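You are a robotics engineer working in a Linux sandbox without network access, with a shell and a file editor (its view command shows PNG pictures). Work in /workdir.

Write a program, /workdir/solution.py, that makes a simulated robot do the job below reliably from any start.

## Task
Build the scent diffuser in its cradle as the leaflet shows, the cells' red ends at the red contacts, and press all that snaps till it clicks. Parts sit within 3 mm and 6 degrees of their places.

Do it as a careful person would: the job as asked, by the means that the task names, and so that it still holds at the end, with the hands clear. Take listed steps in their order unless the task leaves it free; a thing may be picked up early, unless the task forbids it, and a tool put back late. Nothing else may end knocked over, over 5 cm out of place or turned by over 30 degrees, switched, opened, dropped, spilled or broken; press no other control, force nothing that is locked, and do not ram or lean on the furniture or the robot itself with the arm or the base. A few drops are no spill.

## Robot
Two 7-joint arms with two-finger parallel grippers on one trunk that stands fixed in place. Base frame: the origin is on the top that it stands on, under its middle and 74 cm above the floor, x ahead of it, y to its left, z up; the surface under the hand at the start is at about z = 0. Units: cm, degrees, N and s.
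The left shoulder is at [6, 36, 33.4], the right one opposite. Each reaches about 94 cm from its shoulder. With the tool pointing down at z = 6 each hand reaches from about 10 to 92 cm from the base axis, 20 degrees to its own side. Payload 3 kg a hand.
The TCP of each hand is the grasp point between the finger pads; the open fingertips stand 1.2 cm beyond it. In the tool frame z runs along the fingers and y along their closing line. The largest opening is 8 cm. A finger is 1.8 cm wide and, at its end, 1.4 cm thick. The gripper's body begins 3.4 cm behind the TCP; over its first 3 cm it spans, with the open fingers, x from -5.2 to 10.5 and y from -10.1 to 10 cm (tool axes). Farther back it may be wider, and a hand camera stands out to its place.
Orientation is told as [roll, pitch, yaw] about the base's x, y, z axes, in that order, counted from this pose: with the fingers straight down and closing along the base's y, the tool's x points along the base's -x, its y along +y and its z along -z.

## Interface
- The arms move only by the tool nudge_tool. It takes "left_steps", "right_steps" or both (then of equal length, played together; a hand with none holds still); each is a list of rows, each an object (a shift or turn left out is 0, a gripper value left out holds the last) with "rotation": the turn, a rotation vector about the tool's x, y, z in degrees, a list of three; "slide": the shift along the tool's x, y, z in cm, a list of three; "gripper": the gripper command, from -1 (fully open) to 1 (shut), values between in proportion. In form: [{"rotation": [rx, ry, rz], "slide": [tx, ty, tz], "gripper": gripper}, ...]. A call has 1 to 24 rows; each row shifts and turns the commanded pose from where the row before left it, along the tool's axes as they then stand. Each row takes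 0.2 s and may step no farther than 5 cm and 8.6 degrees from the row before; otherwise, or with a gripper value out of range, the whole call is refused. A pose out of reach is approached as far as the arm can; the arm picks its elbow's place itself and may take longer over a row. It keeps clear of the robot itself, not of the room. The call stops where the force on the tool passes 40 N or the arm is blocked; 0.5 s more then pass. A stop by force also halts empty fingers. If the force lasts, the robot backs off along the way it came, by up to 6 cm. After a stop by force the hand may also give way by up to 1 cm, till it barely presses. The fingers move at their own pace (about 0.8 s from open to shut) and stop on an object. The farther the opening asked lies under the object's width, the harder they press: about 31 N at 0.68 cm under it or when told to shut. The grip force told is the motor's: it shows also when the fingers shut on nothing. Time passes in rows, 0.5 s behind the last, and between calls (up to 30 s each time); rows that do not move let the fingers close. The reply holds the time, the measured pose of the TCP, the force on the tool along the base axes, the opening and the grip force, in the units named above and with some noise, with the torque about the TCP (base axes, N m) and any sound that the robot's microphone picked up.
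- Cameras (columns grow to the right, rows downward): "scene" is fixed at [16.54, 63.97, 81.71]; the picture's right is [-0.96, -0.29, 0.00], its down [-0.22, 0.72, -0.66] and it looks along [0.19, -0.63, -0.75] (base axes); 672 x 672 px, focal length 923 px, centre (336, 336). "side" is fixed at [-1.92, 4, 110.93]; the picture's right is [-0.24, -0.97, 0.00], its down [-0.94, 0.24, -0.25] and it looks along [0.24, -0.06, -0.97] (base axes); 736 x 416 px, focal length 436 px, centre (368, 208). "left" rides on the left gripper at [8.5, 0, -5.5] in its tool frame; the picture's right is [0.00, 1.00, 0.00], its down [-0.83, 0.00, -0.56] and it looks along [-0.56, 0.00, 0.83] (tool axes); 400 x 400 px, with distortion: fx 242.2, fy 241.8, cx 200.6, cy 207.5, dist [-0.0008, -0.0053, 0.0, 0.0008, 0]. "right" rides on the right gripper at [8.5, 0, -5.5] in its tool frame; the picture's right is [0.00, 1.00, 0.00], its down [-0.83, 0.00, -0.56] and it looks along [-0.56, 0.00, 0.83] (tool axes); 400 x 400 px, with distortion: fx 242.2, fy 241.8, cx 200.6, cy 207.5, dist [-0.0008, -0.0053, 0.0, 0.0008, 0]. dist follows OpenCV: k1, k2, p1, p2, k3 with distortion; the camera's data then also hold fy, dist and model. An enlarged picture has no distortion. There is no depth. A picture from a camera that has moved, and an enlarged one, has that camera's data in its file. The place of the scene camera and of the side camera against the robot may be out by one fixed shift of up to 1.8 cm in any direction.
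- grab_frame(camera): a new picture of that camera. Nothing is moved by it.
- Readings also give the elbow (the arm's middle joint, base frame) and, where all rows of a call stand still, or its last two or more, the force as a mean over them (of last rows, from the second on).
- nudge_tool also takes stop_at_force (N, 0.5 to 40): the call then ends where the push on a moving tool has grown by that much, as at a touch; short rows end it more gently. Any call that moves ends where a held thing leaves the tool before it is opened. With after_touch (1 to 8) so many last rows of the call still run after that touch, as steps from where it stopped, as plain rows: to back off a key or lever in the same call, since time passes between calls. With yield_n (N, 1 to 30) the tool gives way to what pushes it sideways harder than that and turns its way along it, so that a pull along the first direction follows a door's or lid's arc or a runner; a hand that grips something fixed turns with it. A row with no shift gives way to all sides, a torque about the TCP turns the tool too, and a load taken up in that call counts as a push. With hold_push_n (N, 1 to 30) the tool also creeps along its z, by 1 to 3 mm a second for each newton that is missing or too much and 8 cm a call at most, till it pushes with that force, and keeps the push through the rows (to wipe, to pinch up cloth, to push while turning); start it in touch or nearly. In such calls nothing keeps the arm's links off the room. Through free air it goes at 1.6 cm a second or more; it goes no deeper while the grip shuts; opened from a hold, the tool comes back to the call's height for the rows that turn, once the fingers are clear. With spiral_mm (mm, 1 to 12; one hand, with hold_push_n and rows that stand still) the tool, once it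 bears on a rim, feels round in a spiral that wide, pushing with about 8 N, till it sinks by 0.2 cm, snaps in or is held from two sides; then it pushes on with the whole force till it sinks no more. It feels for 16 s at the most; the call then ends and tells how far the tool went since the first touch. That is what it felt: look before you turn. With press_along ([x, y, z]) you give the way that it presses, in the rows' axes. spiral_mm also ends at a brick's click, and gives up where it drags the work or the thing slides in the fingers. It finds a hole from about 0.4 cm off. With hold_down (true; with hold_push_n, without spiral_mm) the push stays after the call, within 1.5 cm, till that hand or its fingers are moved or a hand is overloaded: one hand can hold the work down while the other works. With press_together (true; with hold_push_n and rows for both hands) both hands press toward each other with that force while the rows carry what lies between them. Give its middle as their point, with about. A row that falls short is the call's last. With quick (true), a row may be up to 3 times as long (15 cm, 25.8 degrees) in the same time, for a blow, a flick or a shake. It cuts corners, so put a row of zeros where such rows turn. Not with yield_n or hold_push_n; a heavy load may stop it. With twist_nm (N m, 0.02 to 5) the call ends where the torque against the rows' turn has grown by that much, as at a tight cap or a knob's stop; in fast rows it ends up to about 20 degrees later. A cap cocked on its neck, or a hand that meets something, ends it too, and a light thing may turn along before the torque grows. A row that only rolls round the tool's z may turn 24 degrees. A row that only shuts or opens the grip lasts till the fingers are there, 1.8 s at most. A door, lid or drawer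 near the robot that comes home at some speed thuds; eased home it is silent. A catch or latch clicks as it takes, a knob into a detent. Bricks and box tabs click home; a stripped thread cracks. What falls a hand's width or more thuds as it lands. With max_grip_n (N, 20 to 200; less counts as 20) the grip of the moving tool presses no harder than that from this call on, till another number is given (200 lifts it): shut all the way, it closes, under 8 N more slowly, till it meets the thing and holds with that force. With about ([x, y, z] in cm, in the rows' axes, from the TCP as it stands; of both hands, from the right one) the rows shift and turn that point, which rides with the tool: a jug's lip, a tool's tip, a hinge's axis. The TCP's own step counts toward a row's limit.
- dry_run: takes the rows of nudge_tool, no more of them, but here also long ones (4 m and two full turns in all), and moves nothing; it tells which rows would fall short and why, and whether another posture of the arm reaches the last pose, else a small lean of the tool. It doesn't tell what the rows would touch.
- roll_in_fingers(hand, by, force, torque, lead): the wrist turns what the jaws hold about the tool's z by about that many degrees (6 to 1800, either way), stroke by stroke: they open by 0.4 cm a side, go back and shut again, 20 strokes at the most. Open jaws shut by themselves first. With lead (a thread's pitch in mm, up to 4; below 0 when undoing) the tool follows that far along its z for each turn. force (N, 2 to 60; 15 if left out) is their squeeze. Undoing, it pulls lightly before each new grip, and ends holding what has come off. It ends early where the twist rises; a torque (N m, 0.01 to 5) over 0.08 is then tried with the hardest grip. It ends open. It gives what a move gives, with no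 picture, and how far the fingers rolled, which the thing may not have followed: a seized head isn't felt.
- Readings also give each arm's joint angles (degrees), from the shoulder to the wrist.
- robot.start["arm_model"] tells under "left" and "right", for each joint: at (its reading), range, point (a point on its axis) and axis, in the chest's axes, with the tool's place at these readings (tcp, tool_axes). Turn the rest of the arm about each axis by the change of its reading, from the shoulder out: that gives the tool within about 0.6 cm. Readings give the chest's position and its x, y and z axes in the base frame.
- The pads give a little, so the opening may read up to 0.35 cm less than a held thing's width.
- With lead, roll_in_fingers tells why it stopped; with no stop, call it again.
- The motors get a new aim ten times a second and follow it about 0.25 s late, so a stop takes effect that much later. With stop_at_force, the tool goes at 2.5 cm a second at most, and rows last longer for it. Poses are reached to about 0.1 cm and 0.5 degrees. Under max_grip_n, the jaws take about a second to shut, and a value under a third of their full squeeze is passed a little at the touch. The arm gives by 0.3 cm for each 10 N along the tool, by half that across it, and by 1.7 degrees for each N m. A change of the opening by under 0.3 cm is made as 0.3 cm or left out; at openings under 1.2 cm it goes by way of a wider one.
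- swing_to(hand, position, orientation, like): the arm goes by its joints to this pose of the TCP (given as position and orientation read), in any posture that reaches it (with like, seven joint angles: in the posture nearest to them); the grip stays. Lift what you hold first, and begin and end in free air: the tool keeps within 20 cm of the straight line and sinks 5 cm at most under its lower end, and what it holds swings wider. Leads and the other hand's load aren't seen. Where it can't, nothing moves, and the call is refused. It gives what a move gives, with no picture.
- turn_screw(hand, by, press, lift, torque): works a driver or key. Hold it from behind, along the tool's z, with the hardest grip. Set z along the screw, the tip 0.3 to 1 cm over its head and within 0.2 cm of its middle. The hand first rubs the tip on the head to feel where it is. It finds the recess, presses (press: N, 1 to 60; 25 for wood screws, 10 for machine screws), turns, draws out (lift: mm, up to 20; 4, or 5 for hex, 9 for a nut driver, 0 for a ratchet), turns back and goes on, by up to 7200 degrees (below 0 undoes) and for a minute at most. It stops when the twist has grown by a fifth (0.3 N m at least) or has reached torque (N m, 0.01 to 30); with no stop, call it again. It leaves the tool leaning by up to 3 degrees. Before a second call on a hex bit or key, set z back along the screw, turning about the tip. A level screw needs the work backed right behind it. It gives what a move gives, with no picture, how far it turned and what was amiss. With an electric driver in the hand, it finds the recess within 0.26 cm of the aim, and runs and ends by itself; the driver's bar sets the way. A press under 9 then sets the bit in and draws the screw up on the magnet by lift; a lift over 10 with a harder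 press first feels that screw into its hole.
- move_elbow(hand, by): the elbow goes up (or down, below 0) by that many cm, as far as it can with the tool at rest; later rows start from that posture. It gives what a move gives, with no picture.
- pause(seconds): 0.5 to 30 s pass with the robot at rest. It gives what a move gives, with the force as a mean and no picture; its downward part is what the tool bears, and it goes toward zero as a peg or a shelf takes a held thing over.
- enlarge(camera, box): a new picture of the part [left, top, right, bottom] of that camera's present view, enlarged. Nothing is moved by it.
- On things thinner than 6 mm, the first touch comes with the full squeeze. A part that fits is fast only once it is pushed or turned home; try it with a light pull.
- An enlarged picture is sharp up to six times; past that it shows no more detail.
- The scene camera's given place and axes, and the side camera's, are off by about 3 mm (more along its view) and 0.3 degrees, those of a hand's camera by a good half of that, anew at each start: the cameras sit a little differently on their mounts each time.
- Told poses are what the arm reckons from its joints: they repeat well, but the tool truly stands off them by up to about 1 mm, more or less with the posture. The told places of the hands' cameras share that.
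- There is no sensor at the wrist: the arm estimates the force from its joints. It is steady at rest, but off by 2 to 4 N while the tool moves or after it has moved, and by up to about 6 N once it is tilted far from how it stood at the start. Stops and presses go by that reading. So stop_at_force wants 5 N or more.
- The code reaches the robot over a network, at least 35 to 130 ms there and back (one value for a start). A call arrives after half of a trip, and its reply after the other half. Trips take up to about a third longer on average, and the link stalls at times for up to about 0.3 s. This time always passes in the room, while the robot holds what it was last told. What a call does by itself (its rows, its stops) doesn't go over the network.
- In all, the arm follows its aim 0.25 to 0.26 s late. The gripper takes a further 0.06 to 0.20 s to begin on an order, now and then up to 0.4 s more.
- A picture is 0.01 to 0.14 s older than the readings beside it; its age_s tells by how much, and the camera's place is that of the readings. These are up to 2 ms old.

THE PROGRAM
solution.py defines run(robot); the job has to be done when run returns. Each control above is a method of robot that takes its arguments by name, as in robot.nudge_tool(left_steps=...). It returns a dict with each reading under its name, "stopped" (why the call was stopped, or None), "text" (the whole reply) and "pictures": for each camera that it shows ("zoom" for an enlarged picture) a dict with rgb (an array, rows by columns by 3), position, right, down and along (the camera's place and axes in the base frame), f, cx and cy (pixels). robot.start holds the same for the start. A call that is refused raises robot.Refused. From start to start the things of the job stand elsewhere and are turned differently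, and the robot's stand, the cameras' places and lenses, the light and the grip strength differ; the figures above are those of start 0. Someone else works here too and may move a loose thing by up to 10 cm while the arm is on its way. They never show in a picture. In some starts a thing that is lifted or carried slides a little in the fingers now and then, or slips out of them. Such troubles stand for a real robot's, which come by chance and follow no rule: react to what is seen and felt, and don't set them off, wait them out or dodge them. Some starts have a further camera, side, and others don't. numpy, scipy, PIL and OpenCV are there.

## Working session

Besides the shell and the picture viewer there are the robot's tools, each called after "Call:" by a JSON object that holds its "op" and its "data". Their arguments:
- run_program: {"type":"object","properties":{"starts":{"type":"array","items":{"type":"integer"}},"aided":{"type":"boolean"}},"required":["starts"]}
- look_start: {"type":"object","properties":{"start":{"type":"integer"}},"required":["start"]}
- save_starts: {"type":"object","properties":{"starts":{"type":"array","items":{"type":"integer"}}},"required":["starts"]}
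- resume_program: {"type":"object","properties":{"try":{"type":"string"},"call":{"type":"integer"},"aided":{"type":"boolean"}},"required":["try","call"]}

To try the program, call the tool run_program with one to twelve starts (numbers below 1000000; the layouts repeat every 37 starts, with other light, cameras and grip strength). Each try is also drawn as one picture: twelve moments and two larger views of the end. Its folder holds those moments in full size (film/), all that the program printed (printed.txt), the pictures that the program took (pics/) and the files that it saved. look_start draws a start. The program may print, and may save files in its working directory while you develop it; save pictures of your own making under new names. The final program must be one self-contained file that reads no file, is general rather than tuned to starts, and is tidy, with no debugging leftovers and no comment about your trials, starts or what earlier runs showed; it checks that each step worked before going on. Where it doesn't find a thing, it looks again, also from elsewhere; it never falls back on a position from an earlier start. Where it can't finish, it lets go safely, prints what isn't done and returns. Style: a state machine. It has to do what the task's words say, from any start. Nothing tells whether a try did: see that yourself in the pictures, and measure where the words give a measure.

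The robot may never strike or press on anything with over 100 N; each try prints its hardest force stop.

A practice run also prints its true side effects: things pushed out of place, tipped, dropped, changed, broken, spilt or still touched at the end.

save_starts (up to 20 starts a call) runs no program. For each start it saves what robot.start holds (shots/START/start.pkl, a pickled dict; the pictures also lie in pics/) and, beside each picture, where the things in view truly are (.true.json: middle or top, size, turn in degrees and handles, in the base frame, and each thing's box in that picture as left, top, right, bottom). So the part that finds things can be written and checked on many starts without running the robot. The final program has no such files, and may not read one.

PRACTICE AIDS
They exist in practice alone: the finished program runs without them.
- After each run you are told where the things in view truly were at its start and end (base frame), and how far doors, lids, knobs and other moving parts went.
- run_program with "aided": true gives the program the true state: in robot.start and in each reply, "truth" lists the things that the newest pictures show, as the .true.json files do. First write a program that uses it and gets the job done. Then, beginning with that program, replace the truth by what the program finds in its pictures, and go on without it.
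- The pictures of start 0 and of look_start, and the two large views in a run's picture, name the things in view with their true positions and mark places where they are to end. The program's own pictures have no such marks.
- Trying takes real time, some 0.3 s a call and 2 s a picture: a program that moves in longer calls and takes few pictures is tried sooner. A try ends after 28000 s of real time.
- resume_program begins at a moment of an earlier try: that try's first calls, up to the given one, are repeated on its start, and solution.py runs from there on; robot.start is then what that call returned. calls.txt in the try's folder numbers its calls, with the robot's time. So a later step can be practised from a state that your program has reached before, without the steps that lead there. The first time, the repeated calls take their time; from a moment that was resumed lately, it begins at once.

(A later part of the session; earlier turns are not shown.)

```bash
cd /workdir && cat runs/066_start4006/printed.txt; sed -n 300,332p src/i_machine.py; sed -n 91,112p src/g_bench.py; sed -n '/^def fit_shape/,/^def best_fit/p' src/c_fitting.py; (cd dev && nohup python t_plan.py > ../tmp/t_plan16.txt 2>&1 &)
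```

```text
chassis, check: the part doesn't sit right
fan, align: the work doesn't show
fan, align: the work doesn't show
fan retainer, align: the work doesn't show
fan retainer, align: the work doesn't show
fan retainer, align: the work doesn't show
fan retainer, check: the part is not on its seat
fan retainer, align: the work doesn't show
fan retainer, align: the work doesn't show
fan retainer, align: the work doesn't show
fan retainer, plan: Kind(name='fan retainer', shape=<<run_path>.Shape object at 0x7fdff16acc30>, colour='orange', period=0, grips=[Grip(pose=array([[-1. ,  0. ,  0. ,  0. ],
       [ 0. ,  1. ,  0. ,  0. ],
       [ 0. ,  0. , -1. ,  1.4],
       [ 0. ,  0. ,  0. ,  1. ]]), width=1.2, final=True), Grip(pose=array([[-0.89100652,  0.        ,  0.4539905 ,  0.        ],
       [ 0.        ,  1.        ,  0.        ,  0.        ],
       [-0.4539905 ,  0.        , -0.89100652,  1.67779928],
       [ 0.        ,  0.        ,  0.        ,  1.        ]]), width=1.2, final=False), Grip(pose=array([[-0.92718385,  0.        ,  0.37460659,  0.        ],
       [ 0.        ,  1.        ,  0.        ,  0.        ],
       [-0.37460659,  0.        , -0.92718385,  1.64976656],
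       [ 0.        ,  0.        ,  0.        ,  1.        ]]), width=1.2, final=False), Grip(pose=array([[-0.9612617 ,  0.        ,  0.27563736,  0.        ],
       [ 0.        ,  1.        ,  0.        ,  0.        ],
       [-0.27563736,  0.        , -0.9612617 ,  1.60158766],
       [ 0.        ,  0.        ,  0.        ,  1.        ]]), width=1.2, final=True), Grip(pose=array([[-0.99026807,  0.        ,  0.1391731 ,  0.        ],
       [ 0.        ,  1.        ,  0.        ,  0.        ],
       [-0.1391731 ,  0.        , -0.99026807,  1.51357747],
       [ 0.        ,  0.        ,  0.        ,  1.        ]]), width=1.2, final=True), Grip(pose=array([[-0.99026807,  0.        , -0.1391731 ,  0.        ],
       [ 0.        ,  1.        ,  0.        ,  0.        ],
       [ 0.1391731 ,  0.        , -0.99026807,  1.51357747],
       [ 0.        ,  0.        ,  0.        ,  1.        ]]), width=1.2, final=True), Grip(pose=array([[-0.96592583,  0.        , -0.25881905,  0.        ],
       [ 0.        ,  1.        ,  0.        ,  0.        ],
       [ 0.25881905,  0.        , -0.96592583,  1.59204813],
       [ 0.        ,  0.        ,  0.        ,  1.        ]]), width=1.2, final=True), Grip(pose=array([[-0.92718385,  0.        , -0.37460659,  0.        ],
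       [ 0.        ,  1.        ,  0.        ,  0.        ],
       [ 0.37460659,  0.        , -0.92718385,  1.64976656],
       [ 0.        ,  0.        ,  0.        ,  1.        ]]), width=1.2, final=True), Grip(pose=array([[-0.8660254 ,  0.        , -0.5       ,  0.        ],
       [ 0.        ,  1.        ,  0.        ,  0.        ],
       [ 0.5       ,  0.        , -0.8660254 ,  1.68923048],
       [ 0.        ,  0.        ,  0.        ,  1.        ]]), width=1.2, final=True), Grip(pose=array([[-0.78801075,  0.        , -0.61566148,  0.        ],
       [ 0.        ,  1.        ,  0.        ,  0.        ],
       [ 0.61566148,  0.        , -0.78801075,  1.69970823],
       [ 0.        ,  0.        ,  0.        ,  1.        ]]), width=1.2, final=False), Grip(pose=array([[-0.69465837,  0.        , -0.7193398 ,  0.        ],
       [ 0.        ,  1.        ,  0.        ,  0.        ],
       [ 0.7193398 ,  0.        , -0.69465837,  1.68099586],
       [ 0.        ,  0.        ,  0.        ,  1.        ]]), width=1.2, final=False), Grip(pose=array([[-0.58778525,  0.        , -0.80901699,  0.        ],
       [ 0.        ,  1.        ,  0.        ,  0.        ],
       [ 0.80901699,  0.        , -0.58778525,  1.6334576 ],
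       [ 0.        ,  0.        ,  0.        ,  1.        ]]), width=1.2, final=False), Grip(pose=array([[-1. ,  0. ,  0. , -0.5],
       [ 0. ,  1. ,  0. ,  0. ],
       [ 0. ,  0. , -1. ,  1.4],
       [ 0. ,  0. ,  0. ,  1. ]]), width=1.2, final=False), Grip(pose=array([[-1. ,  0. ,  0. ,  0.5],
       [ 0. ,  1. ,  0. ,  0. ],
       [ 0. ,  0. , -1. ,  1.4],
       [ 0. ,  0. ,  0. ,  1. ]]), width=1.2, final=False), Grip(pose=array([[-0.9612617 ,  0.        ,  0.27563736, -0.5       ],
       [ 0.        ,  1.        ,  0.        ,  0.        ],
       [-0.27563736,  0.        , -0.9612617 ,  1.60158766],
       [ 0.        ,  0.        ,  0.        ,  1.        ]]), width=1.2, final=False), Grip(pose=array([[-0.9612617 ,  0.        ,  0.27563736,  0.5       ],
       [ 0.        ,  1.        ,  0.        ,  0.        ],
       [-0.27563736,  0.        , -0.9612617 ,  1.60158766],
       [ 0.        ,  0.        ,  0.        ,  1.        ]]), width=1.2, final=False), Grip(pose=array([[-0.99026807,  0.        ,  0.1391731 , -0.5       ],
       [ 0.        ,  1.        ,  0.        ,  0.        ],
       [-0.1391731 ,  0.        , -0.99026807,  1.51357747],
       [ 0.        ,  0.        ,  0.        ,  1.        ]]), width=1.2, final=False), Grip(pose=array([[-0.99026807,  0.        ,  0.1391731 ,  0.5       ],
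       [ 0.        ,  1.        ,  0.        ,  0.        ],
       [-0.1391731 ,  0.        , -0.99026807,  1.51357747],
       [ 0.        ,  0.        ,  0.        ,  1.        ]]), width=1.2, final=False), Grip(pose=array([[-0.99026807,  0.        , -0.1391731 , -0.5       ],
       [ 0.        ,  1.        ,  0.        ,  0.        ],
       [ 0.1391731 ,  0.        , -0.99026807,  1.51357747],
       [ 0.        ,  0.        ,  0.        ,  1.        ]]), width=1.2, final=False), Grip(pose=array([[-0.99026807,  0.        , -0.1391731 ,  0.5       ],
       [ 0.        ,  1.        ,  0.        ,  0.        ],
       [ 0.1391731 ,  0.        , -0.99026807,  1.51357747],
       [ 0.        ,  0.        ,  0.        ,  1.        ]]), width=1.2, final=False), Grip(pose=array([[-0.96592583,  0.        , -0.25881905, -0.5       ],
       [ 0.        ,  1.        ,  0.        ,  0.        ],
       [ 0.25881905,  0.        , -0.96592583,  1.59204813],
       [ 0.        ,  0.        ,  0.        ,  1.        ]]), width=1.2, final=False), Grip(pose=array([[-0.96592583,  0.        , -0.25881905,  0.5       ],
       [ 0.        ,  1.        ,  0.        ,  0.        ],
       [ 0.25881905,  0.        , -0.96592583,  1.59204813],
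       [ 0.        ,  0.        ,  0.        ,  1.        ]]), width=1.2, final=False), Grip(pose=array([[-2.22044605e-16,  0.00000000e+00,  1.00000000e+00,
        -7.00000000e-01],
       [ 0.00000000e+00,  1.00000000e+00,  0.00000000e+00,
         0.00000000e+00],
       [-1.00000000e+00,  0.00000000e+00, -2.22044605e-16,
         4.50000000e-01],
       [ 0.00000000e+00,  0.00000000e+00,  0.00000000e+00,
         1.00000000e+00]]), width=1.2, final=False), Grip(pose=array([[ 4.53990500e-01,  0.00000000e+00,  8.91006524e-01,
        -9.77799279e-01],
       [ 0.00000000e+00,  1.00000000e+00,  0.00000000e+00,
         0.00000000e+00],
       [-8.91006524e-01,  0.00000000e+00,  4.53990500e-01,
         2.39319515e-16],
       [ 0.00000000e+00,  0.00000000e+00,  0.00000000e+00,
         1.00000000e+00]]), width=1.2, final=False), Grip(pose=array([[ 3.74606593e-01,  0.00000000e+00,  9.27183855e-01,
        -9.49766560e-01],
       [ 0.00000000e+00,  1.00000000e+00,  0.00000000e+00,
         0.00000000e+00],
       [-9.27183855e-01,  0.00000000e+00,  3.74606593e-01,
         2.33095001e-16],
       [ 0.00000000e+00,  0.00000000e+00,  0.00000000e+00,
         1.00000000e+00]]), width=1.2, final=False), Grip(pose=array([[ 2.75637356e-01,  0.00000000e+00,  9.61261696e-01,
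        -9.01587655e-01],
       [ 0.00000000e+00,  1.00000000e+00,  0.00000000e+00,
         0.00000000e+00],
       [-9.61261696e-01,  0.00000000e+00,  2.75637356e-01,
         2.22397135e-16],
       [ 0.00000000e+00,  0.00000000e+00,  0.00000000e+00,
         1.00000000e+00]]), width=1.2, final=False), Grip(pose=array([[ 0.1391731 ,  0.        ,  0.99026807, -0.81357747],
       [ 0.        ,  1.        ,  0.        ,  0.        ],
       [-0.99026807,  0.        ,  0.1391731 ,  0.0324807 ],
       [ 0.        ,  0.        ,  0.        ,  1.        ]]), width=1.2, final=False), Grip(pose=array([[-0.1391731 ,  0.        ,  0.99026807, -0.81357747],
       [ 0.        ,  1.        ,  0.        ,  0.        ],
       [-0.99026807,  0.        , -0.1391731 ,  0.8675193 ],
       [ 0.        ,  0.        ,  0.        ,  1.        ]]), width=1.2, final=False), Grip(pose=array([[-0.25881905,  0.        ,  0.96592583, -0.89204813],
       [ 0.        ,  1.        ,  0.        ,  0.        ],
       [-0.96592583,  0.        , -0.25881905,  0.9       ],
       [ 0.        ,  0.        ,  0.        ,  1.        ]]), width=1.2, final=False), Grip(pose=array([[-0.37460659,  0.        ,  0.92718385, -0.94976656],
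       [ 0.        ,  1.        ,  0.        ,  0.        ],
       [-0.92718385,  0.        , -0.37460659,  0.9       ],
       [ 0.        ,  0.        ,  0.        ,  1.        ]]), width=1.2, final=False), Grip(pose=array([[-0.5       ,  0.        ,  0.8660254 , -0.98923048],
       [ 0.        ,  1.        ,  0.        ,  0.        ],
       [-0.8660254 ,  0.        , -0.5       ,  0.9       ],
       [ 0.        ,  0.        ,  0.        ,  1.        ]]), width=1.2, final=False), Grip(pose=array([[-0.61566148,  0.        ,  0.78801075, -0.99970823],
       [ 0.        ,  1.        ,  0.        ,  0.        ],
       [-0.78801075,  0.        , -0.61566148,  0.9       ],
       [ 0.        ,  0.        ,  0.        ,  1.        ]]), width=1.2, final=False), Grip(pose=array([[-0.7193398 ,  0.        ,  0.69465837, -0.98099586],
       [ 0.        ,  1.        ,  0.        ,  0.        ],
       [-0.69465837,  0.        , -0.7193398 ,  0.9       ],
       [ 0.        ,  0.        ,  0.        ,  1.        ]]), width=1.2, final=False), Grip(pose=array([[-0.80901699,  0.        ,  0.58778525, -0.9334576 ],
       [ 0.        ,  1.        ,  0.        ,  0.        ],
       [-0.58778525,  0.        , -0.80901699,  0.9       ],
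       [ 0.        ,  0.        ,  0.        ,  1.        ]]), width=1.2, final=False), Grip(pose=array([[ 2.22044605e-16, -2.71926215e-32,  1.00000000e+00,
        -7.00000000e-01],
       [-1.22464680e-16, -1.00000000e+00,  0.00000000e+00,
         0.00000000e+00],
       [ 1.00000000e+00, -1.22464680e-16, -2.22044605e-16,
         4.50000000e-01],
       [ 0.00000000e+00,  0.00000000e+00,  0.00000000e+00,
         1.00000000e+00]]), width=1.2, final=False), Grip(pose=array([[ 4.53990500e-01, -2.71926215e-32,  8.91006524e-01,
        -9.77799279e-01],
       [-1.09116829e-16, -1.00000000e+00,  5.55978012e-17,
        -1.66793404e-16],
       [ 8.91006524e-01, -1.22464680e-16, -4.53990500e-01,
         9.00000000e-01],
       [ 0.00000000e+00,  0.00000000e+00,  0.00000000e+00,
         1.00000000e+00]]), width=1.2, final=False), Grip(pose=array([[ 3.74606593e-01, -2.71926215e-32,  9.27183855e-01,
        -9.49766560e-01],
       [-1.13547274e-16, -1.00000000e+00,  4.58760766e-17,
        -1.37628230e-16],
       [ 9.27183855e-01, -1.22464680e-16, -3.74606593e-01,
         9.00000000e-01],
       [ 0.00000000e+00,  0.00000000e+00,  0.00000000e+00,
         1.00000000e+00]]), width=1.2, final=False), Grip(pose=array([[ 2.75637356e-01, -2.71926215e-32,  9.61261696e-01,
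        -9.01587655e-01],
       [-1.17720606e-16, -1.00000000e+00,  3.37558406e-17,
        -1.01267522e-16],
       [ 9.61261696e-01, -1.22464680e-16, -2.75637356e-01,
         9.00000000e-01],
       [ 0.00000000e+00,  0.00000000e+00,  0.00000000e+00,
         1.00000000e+00]]), width=1.2, final=False), Grip(pose=array([[ 1.39173101e-01, -2.71926215e-32,  9.90268069e-01,
        -8.13577473e-01],
       [-1.21272862e-16, -1.00000000e+00,  1.70437893e-17,
        -5.11313678e-17],
       [ 9.90268069e-01, -1.22464680e-16, -1.39173101e-01,
         8.67519303e-01],
       [ 0.00000000e+00,  0.00000000e+00,  0.00000000e+00,
         1.00000000e+00]]), width=1.2, final=False), Grip(pose=array([[-1.39173101e-01, -2.71926215e-32,  9.90268069e-01,
        -8.13577473e-01],
       [-1.21272862e-16, -1.00000000e+00, -1.70437893e-17,
         5.11313678e-17],
       [ 9.90268069e-01, -1.22464680e-16,  1.39173101e-01,
         3.24806971e-02],
       [ 0.00000000e+00,  0.00000000e+00,  0.00000000e+00,
         1.00000000e+00]]), width=1.2, final=False), Grip(pose=array([[-2.58819045e-01, -2.71926215e-32,  9.65925826e-01,
        -8.92048132e-01],
       [-1.18291797e-16, -1.00000000e+00, -3.16961915e-17,
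         9.50885745e-17],
       [ 9.65925826e-01, -1.22464680e-16,  2.58819045e-01,
         2.20278936e-16],
       [ 0.00000000e+00,  0.00000000e+00,  0.00000000e+00,
         1.00000000e+00]]), width=1.2, final=False), Grip(pose=array([[-3.74606593e-01, -2.71926215e-32,  9.27183855e-01,
        -9.49766560e-01],
       [-1.13547274e-16, -1.00000000e+00, -4.58760766e-17,
         1.37628230e-16],
       [ 9.27183855e-01, -1.22464680e-16,  3.74606593e-01,
         2.33095001e-16],
       [ 0.00000000e+00,  0.00000000e+00,  0.00000000e+00,
         1.00000000e+00]]), width=1.2, final=False), Grip(pose=array([[-5.00000000e-01, -2.71926215e-32,  8.66025404e-01,
        -9.89230485e-01],
       [-1.06057524e-16, -1.00000000e+00, -6.12323400e-17,
         1.83697020e-16],
       [ 8.66025404e-01, -1.22464680e-16,  5.00000000e-01,
         2.41857753e-16],
       [ 0.00000000e+00,  0.00000000e+00,  0.00000000e+00,
         1.00000000e+00]]), width=1.2, final=False), Grip(pose=array([[-6.15661475e-01, -2.71926215e-32,  7.88010754e-01,
        -9.99708232e-01],
       [-9.65034847e-17, -1.00000000e+00, -7.53967855e-17,
         2.26190357e-16],
       [ 7.88010754e-01, -1.22464680e-16,  6.15661475e-01,
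         2.44184280e-16],
       [ 0.00000000e+00,  0.00000000e+00,  0.00000000e+00,
         1.00000000e+00]]), width=1.2, final=False), Grip(pose=array([[-7.19339800e-01, -2.71926215e-32,  6.94658370e-01,
        -9.80995865e-01],
       [-8.50711150e-17, -1.00000000e+00, -8.80937184e-17,
         2.64281155e-16],
       [ 6.94658370e-01, -1.22464680e-16,  7.19339800e-01,
         2.40029300e-16],
       [ 0.00000000e+00,  0.00000000e+00,  0.00000000e+00,
         1.00000000e+00]]), width=1.2, final=False), Grip(pose=array([[-8.09016994e-01, -2.71926215e-32,  5.87785252e-01,
        -9.33457598e-01],
       [-7.19829328e-17, -1.00000000e+00, -9.90760073e-17,
         2.97228022e-16],
       [ 5.87785252e-01, -1.22464680e-16,  8.09016994e-01,
         2.29473684e-16],
       [ 0.00000000e+00,  0.00000000e+00,  0.00000000e+00,
         1.00000000e+00]]), width=1.2, final=False), Grip(pose=array([[-4.93038066e-32, -2.22044605e-16,  1.00000000e+00,
        -7.00000000e-01],
       [-1.00000000e+00,  2.22044605e-16,  0.00000000e+00,
         0.00000000e+00],
       [-2.22044605e-16, -1.00000000e+00, -2.22044605e-16,
         4.50000000e-01],
       [ 0.00000000e+00,  0.00000000e+00,  0.00000000e+00,
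         1.00000000e+00]]), width=np.float64(0.9), final=False), Grip(pose=array([[ 4.53990500e-01, -2.22044605e-16,  8.91006524e-01,
< truncated lines 221-371 >
...70665e-16,  1.00000000e+00,  5.48037835e-18,
         4.50000000e-01],
       [ 0.00000000e+00,  0.00000000e+00,  0.00000000e+00,
         1.00000000e+00]]), width=np.float64(0.9), final=False), Grip(pose=array([[-8.09016994e-01,  2.22044605e-16,  5.87785252e-01,
        -9.33457598e-01],
       [ 5.87785252e-01, -2.22044605e-16,  8.09016994e-01,
        -4.50000000e-01],
       [ 3.10152403e-16,  1.00000000e+00,  4.91233148e-17,
         4.50000000e-01],
       [ 0.00000000e+00,  0.00000000e+00,  0.00000000e+00,
         1.00000000e+00]]), width=np.float64(0.9), final=False), Grip(pose=array([[ 1.0000000e+00,  0.0000000e+00,  1.2246468e-16, -4.8985872e-17],
       [ 0.0000000e+00,  1.0000000e+00,  0.0000000e+00,  0.0000000e+00],
       [-1.2246468e-16,  0.0000000e+00,  1.0000000e+00, -4.0000000e-01],
       [ 0.0000000e+00,  0.0000000e+00,  0.0000000e+00,  1.0000000e+00]]), width=1.2, final=False), Grip(pose=array([[ 0.89100652,  0.        , -0.4539905 ,  0.45      ],
       [ 0.        ,  1.        ,  0.        ,  0.        ],
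       [ 0.4539905 ,  0.        ,  0.89100652, -0.67779928],
       [ 0.        ,  0.        ,  0.        ,  1.        ]]), width=1.2, final=False), Grip(pose=array([[ 0.92718385,  0.        , -0.37460659,  0.45      ],
       [ 0.        ,  1.        ,  0.        ,  0.        ],
       [ 0.37460659,  0.        ,  0.92718385, -0.64976656],
       [ 0.        ,  0.        ,  0.        ,  1.        ]]), width=1.2, final=False), Grip(pose=array([[ 0.9612617 ,  0.        , -0.27563736,  0.45      ],
       [ 0.        ,  1.        ,  0.        ,  0.        ],
       [ 0.27563736,  0.        ,  0.9612617 , -0.60158766],
       [ 0.        ,  0.        ,  0.        ,  1.        ]]), width=1.2, final=False), Grip(pose=array([[ 0.99026807,  0.        , -0.1391731 ,  0.4175193 ],
       [ 0.        ,  1.        ,  0.        ,  0.        ],
       [ 0.1391731 ,  0.        ,  0.99026807, -0.51357747],
       [ 0.        ,  0.        ,  0.        ,  1.        ]]), width=1.2, final=False), Grip(pose=array([[ 0.99026807,  0.        ,  0.1391731 , -0.4175193 ],
       [ 0.        ,  1.        ,  0.        ,  0.        ],
       [-0.1391731 ,  0.        ,  0.99026807, -0.51357747],
       [ 0.        ,  0.        ,  0.        ,  1.        ]]), width=1.2, final=False), Grip(pose=array([[ 0.96592583,  0.        ,  0.25881905, -0.45      ],
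       [ 0.        ,  1.        ,  0.        ,  0.        ],
       [-0.25881905,  0.        ,  0.96592583, -0.59204813],
       [ 0.        ,  0.        ,  0.        ,  1.        ]]), width=1.2, final=False), Grip(pose=array([[ 0.92718385,  0.        ,  0.37460659, -0.45      ],
       [ 0.        ,  1.        ,  0.        ,  0.        ],
       [-0.37460659,  0.        ,  0.92718385, -0.64976656],
       [ 0.        ,  0.        ,  0.        ,  1.        ]]), width=1.2, final=False), Grip(pose=array([[ 0.8660254 ,  0.        ,  0.5       , -0.45      ],
       [ 0.        ,  1.        ,  0.        ,  0.        ],
       [-0.5       ,  0.        ,  0.8660254 , -0.68923048],
       [ 0.        ,  0.        ,  0.        ,  1.        ]]), width=1.2, final=False), Grip(pose=array([[ 0.78801075,  0.        ,  0.61566148, -0.45      ],
       [ 0.        ,  1.        ,  0.        ,  0.        ],
       [-0.61566148,  0.        ,  0.78801075, -0.69970823],
       [ 0.        ,  0.        ,  0.        ,  1.        ]]), width=1.2, final=False), Grip(pose=array([[ 0.69465837,  0.        ,  0.7193398 , -0.45      ],
       [ 0.        ,  1.        ,  0.        ,  0.        ],
       [-0.7193398 ,  0.        ,  0.69465837, -0.68099586],
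       [ 0.        ,  0.        ,  0.        ,  1.        ]]), width=1.2, final=False), Grip(pose=array([[ 0.58778525,  0.        ,  0.80901699, -0.45      ],
       [ 0.        ,  1.        ,  0.        ,  0.        ],
       [-0.80901699,  0.        ,  0.58778525, -0.6334576 ],
       [ 0.        ,  0.        ,  0.        ,  1.        ]]), width=1.2, final=False), Grip(pose=array([[-1.00000000e+00,  1.22464680e-16,  1.22464680e-16,
        -4.89858720e-17],
       [-1.22464680e-16, -1.00000000e+00,  0.00000000e+00,
         0.00000000e+00],
       [ 1.22464680e-16, -1.49975978e-32,  1.00000000e+00,
        -4.00000000e-01],
       [ 0.00000000e+00,  0.00000000e+00,  0.00000000e+00,
         1.00000000e+00]]), width=1.2, final=False), Grip(pose=array([[-8.91006524e-01,  1.22464680e-16,  4.53990500e-01,
        -4.50000000e-01],
       [-1.09116829e-16, -1.00000000e+00,  5.55978012e-17,
        -1.66793404e-16],
       [ 4.53990500e-01, -1.49975978e-32,  8.91006524e-01,
        -6.77799279e-01],
       [ 0.00000000e+00,  0.00000000e+00,  0.00000000e+00,
         1.00000000e+00]]), width=1.2, final=False), Grip(pose=array([[-9.27183855e-01,  1.22464680e-16,  3.74606593e-01,
        -4.50000000e-01],
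       [-1.13547274e-16, -1.00000000e+00,  4.58760766e-17,
        -1.37628230e-16],
       [ 3.74606593e-01, -1.49975978e-32,  9.27183855e-01,
        -6.49766560e-01],
       [ 0.00000000e+00,  0.00000000e+00,  0.00000000e+00,
         1.00000000e+00]]), width=1.2, final=False), Grip(pose=array([[-9.61261696e-01,  1.22464680e-16,  2.75637356e-01,
        -4.50000000e-01],
       [-1.17720606e-16, -1.00000000e+00,  3.37558406e-17,
        -1.01267522e-16],
       [ 2.75637356e-01, -1.49975978e-32,  9.61261696e-01,
        -6.01587655e-01],
       [ 0.00000000e+00,  0.00000000e+00,  0.00000000e+00,
         1.00000000e+00]]), width=1.2, final=False), Grip(pose=array([[-9.90268069e-01,  1.22464680e-16,  1.39173101e-01,
        -4.17519303e-01],
       [-1.21272862e-16, -1.00000000e+00,  1.70437893e-17,
        -5.11313678e-17],
       [ 1.39173101e-01, -1.49975978e-32,  9.90268069e-01,
        -5.13577473e-01],
       [ 0.00000000e+00,  0.00000000e+00,  0.00000000e+00,
         1.00000000e+00]]), width=1.2, final=False), Grip(pose=array([[-9.90268069e-01,  1.22464680e-16, -1.39173101e-01,
         4.17519303e-01],
       [-1.21272862e-16, -1.00000000e+00, -1.70437893e-17,
         5.11313678e-17],
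       [-1.39173101e-01, -1.49975978e-32,  9.90268069e-01,
        -5.13577473e-01],
       [ 0.00000000e+00,  0.00000000e+00,  0.00000000e+00,
         1.00000000e+00]]), width=1.2, final=False), Grip(pose=array([[-9.65925826e-01,  1.22464680e-16, -2.58819045e-01,
         4.50000000e-01],
       [-1.18291797e-16, -1.00000000e+00, -3.16961915e-17,
         9.50885745e-17],
       [-2.58819045e-01, -1.49975978e-32,  9.65925826e-01,
        -5.92048132e-01],
       [ 0.00000000e+00,  0.00000000e+00,  0.00000000e+00,
         1.00000000e+00]]), width=1.2, final=False), Grip(pose=array([[-9.27183855e-01,  1.22464680e-16, -3.74606593e-01,
         4.50000000e-01],
       [-1.13547274e-16, -1.00000000e+00, -4.58760766e-17,
         1.37628230e-16],
       [-3.74606593e-01, -1.49975978e-32,  9.27183855e-01,
        -6.49766560e-01],
       [ 0.00000000e+00,  0.00000000e+00,  0.00000000e+00,
         1.00000000e+00]]), width=1.2, final=False), Grip(pose=array([[-8.66025404e-01,  1.22464680e-16, -5.00000000e-01,
         4.50000000e-01],
       [-1.06057524e-16, -1.00000000e+00, -6.12323400e-17,
         1.83697020e-16],
       [-5.00000000e-01, -1.49975978e-32,  8.66025404e-01,
        -6.89230485e-01],
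       [ 0.00000000e+00,  0.00000000e+00,  0.00000000e+00,
         1.00000000e+00]]), width=1.2, final=False), Grip(pose=array([[-7.88010754e-01,  1.22464680e-16, -6.15661475e-01,
         4.50000000e-01],
       [-9.65034847e-17, -1.00000000e+00, -7.53967855e-17,
         2.26190357e-16],
       [-6.15661475e-01, -1.49975978e-32,  7.88010754e-01,
        -6.99708232e-01],
       [ 0.00000000e+00,  0.00000000e+00,  0.00000000e+00,
         1.00000000e+00]]), width=1.2, final=False), Grip(pose=array([[-6.94658370e-01,  1.22464680e-16, -7.19339800e-01,
         4.50000000e-01],
       [-8.50711150e-17, -1.00000000e+00, -8.80937184e-17,
         2.64281155e-16],
       [-7.19339800e-01, -1.49975978e-32,  6.94658370e-01,
        -6.80995865e-01],
       [ 0.00000000e+00,  0.00000000e+00,  0.00000000e+00,
         1.00000000e+00]]), width=1.2, final=False), Grip(pose=array([[-5.87785252e-01,  1.22464680e-16, -8.09016994e-01,
         4.50000000e-01],
       [-7.19829328e-17, -1.00000000e+00, -9.90760073e-17,
         2.97228022e-16],
       [-8.09016994e-01, -1.49975978e-32,  5.87785252e-01,
        -6.33457598e-01],
       [ 0.00000000e+00,  0.00000000e+00,  0.00000000e+00,
         1.00000000e+00]]), width=1.2, final=False)], marks=(), side_marks=(), rests=(array([[1., 0., 0., 0.],
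       [0., 1., 0., 0.],
       [0., 0., 1., 0.],
       [0., 0., 0., 1.]]), array([[ 2.22044605e-16,  0.00000000e+00,  1.00000000e+00,
        -4.50000000e-01],
       [ 0.00000000e+00,  1.00000000e+00,  0.00000000e+00,
         0.00000000e+00],
       [-1.00000000e+00,  0.00000000e+00,  2.22044605e-16,
         6.00000000e-01],
       [ 0.00000000e+00,  0.00000000e+00,  0.00000000e+00,
         1.00000000e+00]]), array([[-1.0000000e+00,  0.0000000e+00,  1.2246468e-16,  0.0000000e+00],
       [ 0.0000000e+00,  1.0000000e+00,  0.0000000e+00,  0.0000000e+00],
       [-1.2246468e-16,  0.0000000e+00, -1.0000000e+00,  9.0000000e-01],
       [ 0.0000000e+00,  0.0000000e+00,  0.0000000e+00,  1.0000000e+00]])), squashed=0, grip_force=200, tumbles=True) is not in list
circuit board, approach: the circuit board is not where it was
cell, carry: the hand was stopped on its way
cover, carry: the hand was stopped on its way
green key cap, approach: no way to the place
green key cap, approach: no way to the place
green key cap, grasp: the fingers didn't get round the part
green key cap, approach: no way to the place
green key cap, approach: no way to the place
green key cap, approach: no way to the place
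green key cap, approach: no way to the place
green key cap, plan: no way to take the part
green key cap, approach: no way to the place
green key cap, approach: no way to the place
green key cap, approach: no way to the place
green key cap, grasp: the fingers didn't get round the part
green key cap, approach: no way to the place
green key cap, approach: no way to the place
green key cap, approach: no way to the place
green key cap, align: the hand didn't get over the seat
filter pad, carry: the hand was stopped on its way
vent cap, align: the part has slid in the fingers
The diffuser is built.
        finder = Finder(self.look_round(place + 7 * UP), Grid(flat(*(place[:2] - 15)), (30, 30), 0.25))
        others = [thing for thing in bench.placed() + bench.fixtures + bench.loose if thing is not astray]
        near = [thing for thing in finder.find([astray.kind], others) if thing.rating > SURE_RATING]
        bench.missed += [] if near else [astray]
        return self.survey(near)

    def survey(self, seen=()):
        """Looks over the whole table for all that was not just seen, again from elsewhere where a part doesn't show."""
        bench, pictures = self.bench, []
        if self.hand:
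            self.park()
        self.hand = None
        kinds = [step.kind for step in self.todo] + ([CRADLE, RACK] if bench.work is None else [])
        known = [] if bench.work is None else bench.placed() + bench.fixtures
        wanted = list((Counter(kinds) - Counter(thing.kind for thing in seen)).elements())
        for distance, height, lean, bearings in SURVEYS:
            for hand in self.hands:
                for bearing in bearings:
                    hand.swing_high(hand.pose_at(distance, bearing * hand.outward, height, 0, 0, lean, 0))
                    pictures += hand.quarters()
                hand.swing_high(self.parking(hand))
            finder = Finder(pictures, Grid(flat(-10, -105), (95, 195), 0.25), bench.first_room)
            found = [*seen, *finder.find(wanted, [*known, *seen], bench.loose, bench.missed)]
            if sum(thing.rating > SURE_RATING for thing in found) == len(kinds):
                break
        bench.note(found, Room(finder, known + found, self.hands))
        expect(bench.work is not None, "the cradle doesn't show")
        sure = [thing.kind for thing in found if thing.rating > SURE_RATING]
        return self.look_for if self.lost and sure.count(self.lost.kind) < kinds.count(self.lost.kind) else self.plan

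    def soon_shut_in(self):
        """A later step and its part, if the growing work would leave no way to take that; else none."""
        bench, kinds = self.bench, [step.kind for step in self.todo]
class Bench:
    """The loose parts, the fixtures, and the work with what is built so far."""

    def __init__(self):
        self.room, self.work, self.loose, self.fixtures = None, None, [], []
        self.built = [Thing(CRADLE, flat(z=-CRADLE_FLOOR))]
        self.first_room = None
        self.missed = []          # things that a close look did not find at their places
        self.sleeve_trials = []   # for each end of the sleeve that was tried, how high the cap rested on it

    def note(self, found, room):
        """Takes in what a survey has found."""
        self.first_room, self.room, self.sleeve_trials = self.first_room or room, room, []
        self.loose = [thing for thing in found if thing.kind not in (CRADLE, RACK)]
        self.fixtures = [thing for thing in found if thing.kind is RACK] or self.fixtures
        for thing in found:
            if thing.kind is CRADLE:
                self.work = flat(*thing.pose[:2, 3], CRADLE_FLOOR, wrapped(heading(thing.pose[:3, 0]) + 90, 180) - 90)

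    def sleeve_needs_trial(self):
        trials = self.sleeve_trials
        settled = len(trials) > 1 or any(height > CATCH_HEIGHT / 2 for height in trials)
def fit_shape(shape, pose, cov, pictures, blockers=()):
    """The pose, near the expected one, at which the shape's edges lie on those of the pictures."""
    probe = crossings(shape, pose, pictures, blockers, 0.0)
    if probe is None:
        return Fit(pose, cov)
    sway = float(np.sqrt(np.einsum("ij,jk,ik->i", probe.levers, cov, probe.levers).mean()))
    found, prior = pose, np.linalg.inv(cov)
    for share in (1.0, 0.4):
        cross = crossings(shape, found, pictures, blockers, 3.2 * share * sway)
        if cross is None:
            return Fit(pose, cov)
        found = shifted(found, search(cross, share ** 2 * cov, share * sway))
    for width in (2.5, 1.5):
        cross = crossings(shape, found, pictures, blockers, 0.08)
        if cross is None:
            return Fit(pose, cov)
        blurs = np.median(cross.pixel) * np.linspace(width, 1.1, 6)
        step, information = settle(cross, np.zeros(6), step_between(found, pose), prior, blurs)
        found = shifted(found, step)
    support = cross.agreement(step[None], 1.5 * np.median(cross.pixel)).max(1).mean()
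    return Fit(found, np.linalg.inv(information), float(support), len(cross.pixel))


def best_fit(fits, lead=0.0):
```

```bash
cd /workdir && ls runs/066_start4006 | head; ls runs/066_start4006/pics 2>/dev/null | wc -l; sed -n 1,420p runs/066_start4006/calls.txt | cut -c1-110 | awk 'NR<=6'; sed -n 1,420p runs/066_start4006/calls.txt | grep -n "max_grip\|hold_push" | cut -c1-120 | head -30
```

```text
calls.txt
film
film.png
pics
printed.txt
solution.py
2188
1 0.1 s enlarge
2 0.1 s enlarge
3 1.3 s nudge_tool
4 4.0 s nudge_tool
5 4.0 s enlarge
6 4.1 s enlarge
```

```bash
cd /workdir && ls runs/066_start4006/pics | grep png | awk 'NR%8==0' | head -40 | tr '\n' ' '; awk '$4=="pause"{printf "%s ", $1}' runs/066_start4006/calls.txt | cut -c1-300; ls runs/066_start4006/pics | grep json | sed -n 60p | xargs -I{} cat runs/066_start4006/pics/{}
```

```text
006_zoom.png 021_zoom.png 032_zoom.png 044_zoom.png 055_zoom.png 087_zoom.png 1007_zoom.png 102_zoom.png 1039_zoom.png 1050_zoom.png 1075_zoom.png 1100_zoom.png 1111_zoom.png 112_zoom.png 1151_zoom.png 1177_zoom.png 1187_zoom.png 1198_zoom.png 1208_zoom.png 1236_zoom.png 1249_zoom.png 125_zoom.png 1306_zoom.png 1327_zoom.png 1337_zoom.png 1348_zoom.png 1358_zoom.png 1382_zoom.png 1395_zoom.png 141_zoom.png 1447_zoom.png 1459_zoom.png 1471_zoom.png 1521_zoom.png 1566_zoom.png 1634_zoom.png 1644_zoom.png 1656_zoom.png 1666_zoom.png 1771_zoom.png 72 144 287 361 463 541 609 754 819 881 972 1037 1097 1108 1180 1251 1261 1324 1389 1454 1565 1709 1724 1796 1826 1879 1931 1977 1988 2059 2132 2190 2257 2298 2338 2428 2465 2516 2614 2683 2700 2737 
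{"position": [43.48, 2.77, 8.88], "right": [0.4966, 0.868, -0.0026], "down": [0.7171, -0.4085, 0.5646], "along": [0.489, -0.2822, -0.8253], "f": 1123.3, "cx": 416.3, "cy": 7.0, "age_s": 0.088}
```

```bash
cd /workdir && python - <<'EOF'
import glob,cv2,numpy as np,re
fs=sorted(glob.glob('runs/066_start4006/pics/*_zoom.png'),key=lambda f:int(f.split('/')[-1].split('_')[0]))
ns=[int(f.split('/')[-1].split('_')[0]) for f in fs]
print([n for n in ns if 80<n<480])
EOF
```

```text
[84, 85, 86, 87, 94, 95, 96, 97, 98, 100, 101, 102, 103, 110, 111, 112, 113, 124, 125, 126, 127, 141, 142, 143, 144, 158, 159, 160, 161, 176, 177, 178, 179, 181, 182, 183, 184, 187, 188, 189, 190, 192, 193, 194, 195, 198, 199, 200, 201, 204, 205, 206, 207, 209, 210, 211, 212, 214, 215, 216, 217, 222, 223, 224, 225, 227, 228, 229, 230, 232, 233, 234, 235, 237, 238, 239, 240, 242, 243, 244, 245, 250, 251, 252, 253, 255, 256, 257, 258, 260, 261, 262, 263, 266, 267, 268, 269, 271, 272, 273, 274, 282, 283, 284, 285, 291, 292, 293, 294, 299, 300, 301, 302, 318, 319, 320, 321, 329, 330, 331, 332, 333, 334, 335, 336, 337, 338, 344, 345, 346, 347, 357, 358, 359, 360, 370, 371, 372, 373, 379, 380, 381, 382, 395, 396, 397, 398, 404, 405, 406, 407, 408, 409, 410, 411, 416, 417, 418, 419, 420, 422, 423, 424, 425, 426, 427, 428, 433, 434, 435, 436, 437, 438, 439, 440, 441, 442, 443, 444, 450, 451, 452, 453, 454, 455, 456, 457, 462, 463, 464, 465, 466, 467, 468, 469]
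```

```bash
cd /workdir && python - <<'EOF'
import cv2,numpy as np
def quad(n):
    ims=[cv2.resize(cv2.imread(f'runs/066_start4006/pics/{n+i:03d}_zoom.png'),(200,200)) for i in range(4)]
    im=np.vstack([np.hstack(ims[:2]),np.hstack(ims[2:])]); cv2.putText(im,str(n),(5,20),0,.6,(0,255,255)); return im
Q=[quad(n) for n in (124,141,158,357,408,425)]
cv2.imwrite('tmp/v.png',np.vstack([np.hstack(Q[:3]),np.hstack(Q[3:])]))
EOF
```

```text
(no output)
```

View /workdir/tmp/v.png

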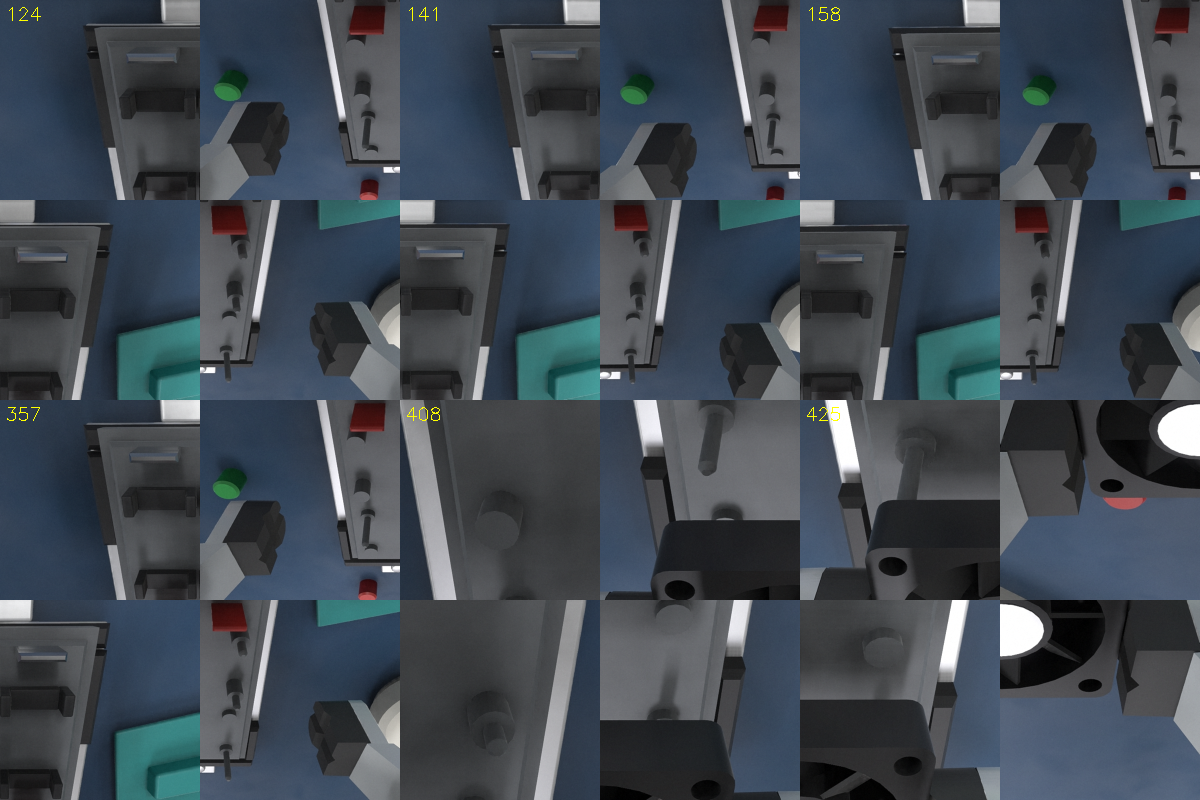

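```bash
cd /workdir && sed -n '/    def enlarge/,$p' src/d_hand.py; sed -n '/^def seat_guesses/,/^def /p' src/*.py; sed -n '/^class Picture/,/def project/p' src/a_geometry.py; ls runs/066_start4006/pics | sort -n | head -30 | tr '\n' ' '; head -30 runs/067_start4006/log.txt | cut -c1-160
```

```text
    def enlarge(self, corner, side):
        box = [int(pixel) for pixel in (*corner, *np.add(corner, side))]
        data = self.robot.enlarge(camera=self.side, box=box)["pictures"]["zoom"]
        axes = Rotation.from_matrix(np.c_[data["right"], data["down"], data["along"]]).as_matrix()
        pose = frame(data["position"] - self.camera_shift, axes) @ inverse(CAMERA_MOUNT) @ self.mount
        return Picture(data, pose, self.body())

    def quarters(self):
        half = len(self.lens["rgb"]) // 2
        return [self.enlarge(corner, half) for corner in itertools.product((0, half), repeat=2)]

    def photograph(self, points, margin=0.3, tiles=2):
        """Enlarged pictures, at most tiles by tiles, of as many of the points as the camera sees."""
        view = Picture(self.lens, self.pose @ self.mount, self.body())
        pixels, depth = view.project(points)
        seen = view.shows(pixels) & (depth > 2)
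        if not seen.any():
            return []
        pixels, border = pixels[seen], margin * view.f / np.median(depth[seen])
        low, high = np.maximum(pixels.min(0) - border, 0), np.minimum(pixels.max(0) + border, view.size)
        side = int(np.ceil(max((high - low).max() / tiles, view.size[0] / 6)))
        if (high - low).max() < view.size[0] / 3.5:
            side = max(side, int(np.ceil((high - low).max())))
        counts = np.ceil((high - low) / side - 1e-6).astype(int)
        pictures = []
        for cell in itertools.product(*map(range, counts)):
            corner = np.clip(np.round((low + high) / 2 + (cell - counts / 2) * side), 0, view.size - side)
            if (np.abs(pixels - corner - side / 2) < side / 2 + border / 2).all(1).any():
                pictures.append(self.enlarge(corner, side))
        return pictures

    def calibrate(self):
        """Finds how the camera sits on its mount from where it sees the fingers."""
        edges, along = finger_edges(self.opening), self.pose[:3, :3] @ self.mount[:3, 2]
        points = carry(self.pose, edges.points)
        pictures = [picture for side in SIDES
                    for picture in self.photograph(points[side * edges.points[:, 1] > 0], 0.5, 1)]
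        cov = spread([0.1] * 3, [0.12] * 3)
        cov[:3, :3] += np.outer(along, along) * 0.04
        fit = fit_shape(edges, self.pose, cov, pictures)
        if fit.support > 0.45:
            self.mount = inverse(fit.pose) @ self.pose @ self.mount
        return fit.support > 0.45
def seat_guesses(seat, kind):
    """Poses, with their spreads, of a part in its seat, proud of it, or with one side on its rim."""
    guesses = [((0, 0, 0), 0.08, 1.5), ((0, 0, 0.4), 0.1, 5)]
    guesses += [((*polar(0.4, side), 0.4, *polar(11, side - 90)), 0.2, 4) for side in range(0, 360, 60)]
    return [(shifted(seat, step), spread((doubt, doubt, 0.2), (tilt, tilt, 1.5 if kind.period else 0.01)))
            for step, doubt, tilt in guesses]


def height_map(things, grid):
000_left.json 000_left.png 000_right.json 000_right.png 000_scene.json 000_scene.png 000_side.json 000_side.png 001_zoom.json 001_zoom.png 002_zoom.json 002_zoom.png 005_zoom.json 005_zoom.png 006_zoom.json 006_zoom.png 013_zoom.json 013_zoom.png 014_zoom.json 014_zoom.png 015_zoom.json 015_zoom.png 016_zoom.json 016_zoom.png 018_zoom.json 018_zoom.png 019_zoom.json 019_zoom.png 020_zoom.json 020_zoom.png == step 0 chassis call 0 t 0 real 0
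    001_chassis_prepare_calibrate s0.88 n182 p2 d[-0.05 -0.04  0.06  0.03 -0.05 -0.04]
    002_chassis_prepare_calibrate s0.88 n182 p2 d[-0.1  -0.18  0.03 -0.04 -0.04 -0.02]
  found 19/19 in 38s retainer(19,-19)0.42 retainer(54,-36)0.41 rack(49,-11)0.37 cap(43,-30)0.35 cell(42,-4)0.33 knob(49,-61)0.33 cradle(30,-26)0.33 fan(47,16)0.
  plan chassis left cost 0.5 at [19.2   5.61  1.47] yaw -55 lean 0 final True call 51
    003_chassis_approach_at s0.57 n1449 p4 d[-0.07 -0.09  0.03 -0.07 -0.08  0.21]
    004_chassis_carry_held s0.60 n1327 p4 d[ 0.03 -0.04 -0.01 -0.08 -0.07 -0.01]
  carry cost 0.6 seat [38.7, 50.1, 28.5, 91.8, -30.5, 46.4, -9.2]
    005_chassis_align_held s0.59 n1337 p4 d[ 0.04  0.01 -0.03 -0.11 -0.1   0.02]
    006_chassis_align_work s0.67 n243 p6 d[-0.13 -0.37 -0.02  0.22 -0.04 -1.08]
    007_chassis_align_held s0.61 n1332 p4 d[-0.04  0.    0.04  0.06  0.2  -0.01]
    008_chassis_check_seat s0.62 n1432 p4 d[-0.08 -0.02  0.04 -0.09 -0.07 -0.03]
    TRUE chassis [-0.02 -0.12  1.6 ] y0 t0 
== step 1 fan call 113 t 114 real 104
  plan fan left cost 0.2 at [46.79 16.48  1.59] yaw -95 lean 15 final True call 113
    009_fan_approach_at s0.74 n296 p4 d[-0.06 -0.21 -0.07  0.04  0.16 -1.41]
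    010_fan_carry_held s0.79 n255 p4 d[ 0.03  0.04  0.03 -0.46 -0.05 -0.13]
  carry cost 2.1 seat [62.3, 51.8, 7.5, 78.5, 9.8, 55.5, 60.9]
    011_fan_align_held s0.48 n267 p4 d[-0.04  0.05 -0.01 -0.14  0.32  0.8 ]
    012_fan_align_work s0.53 n680 p4 d[-0.1   0.06  0.01 -0.04 -0.    0.24]
    013_fan_align_held s0.77 n255 p4 d[-0.03 -0.03 -0.06  0.16 -0.39 -0.65]
    014_fan_align_work s0.54 n628 p4 d[ 0.03  0.03  0.04  0.01  0.03 -0.19]
     # 170 push 10   F[-0.9  2.7 10. ] w3.9 off[ 0.07 -0.08 -0.01]
    015_fan_check_seat s0.77 n286 p1 d[ 0.06 -0.07 -0.01  0.09 -0.08  0.4 ]
    TRUE fan [ 5.57 -0.04  2.  ] y90 t0 
== step 2 fan retainer call 175 t 162 real 139
  plan retainer left cost 0.6 at [ 19.19 -19.34   1.6 ] yaw -120 lean 16 final True call 175
    016_retainer_approach_at s0.82 n119 p1 d[-0.19 -0.32 -0.02 -0.07  0.08  0.  ]
    017_retainer_carry_held s0.78 n72 p1 d[-0.06  0.05 -0.01 -0.09 -0.13  0.  ]
  carry cost 2.0 seat [45.7, 53.9, 27.5, 84.9, -10.0, 40.0, -65.9]
```

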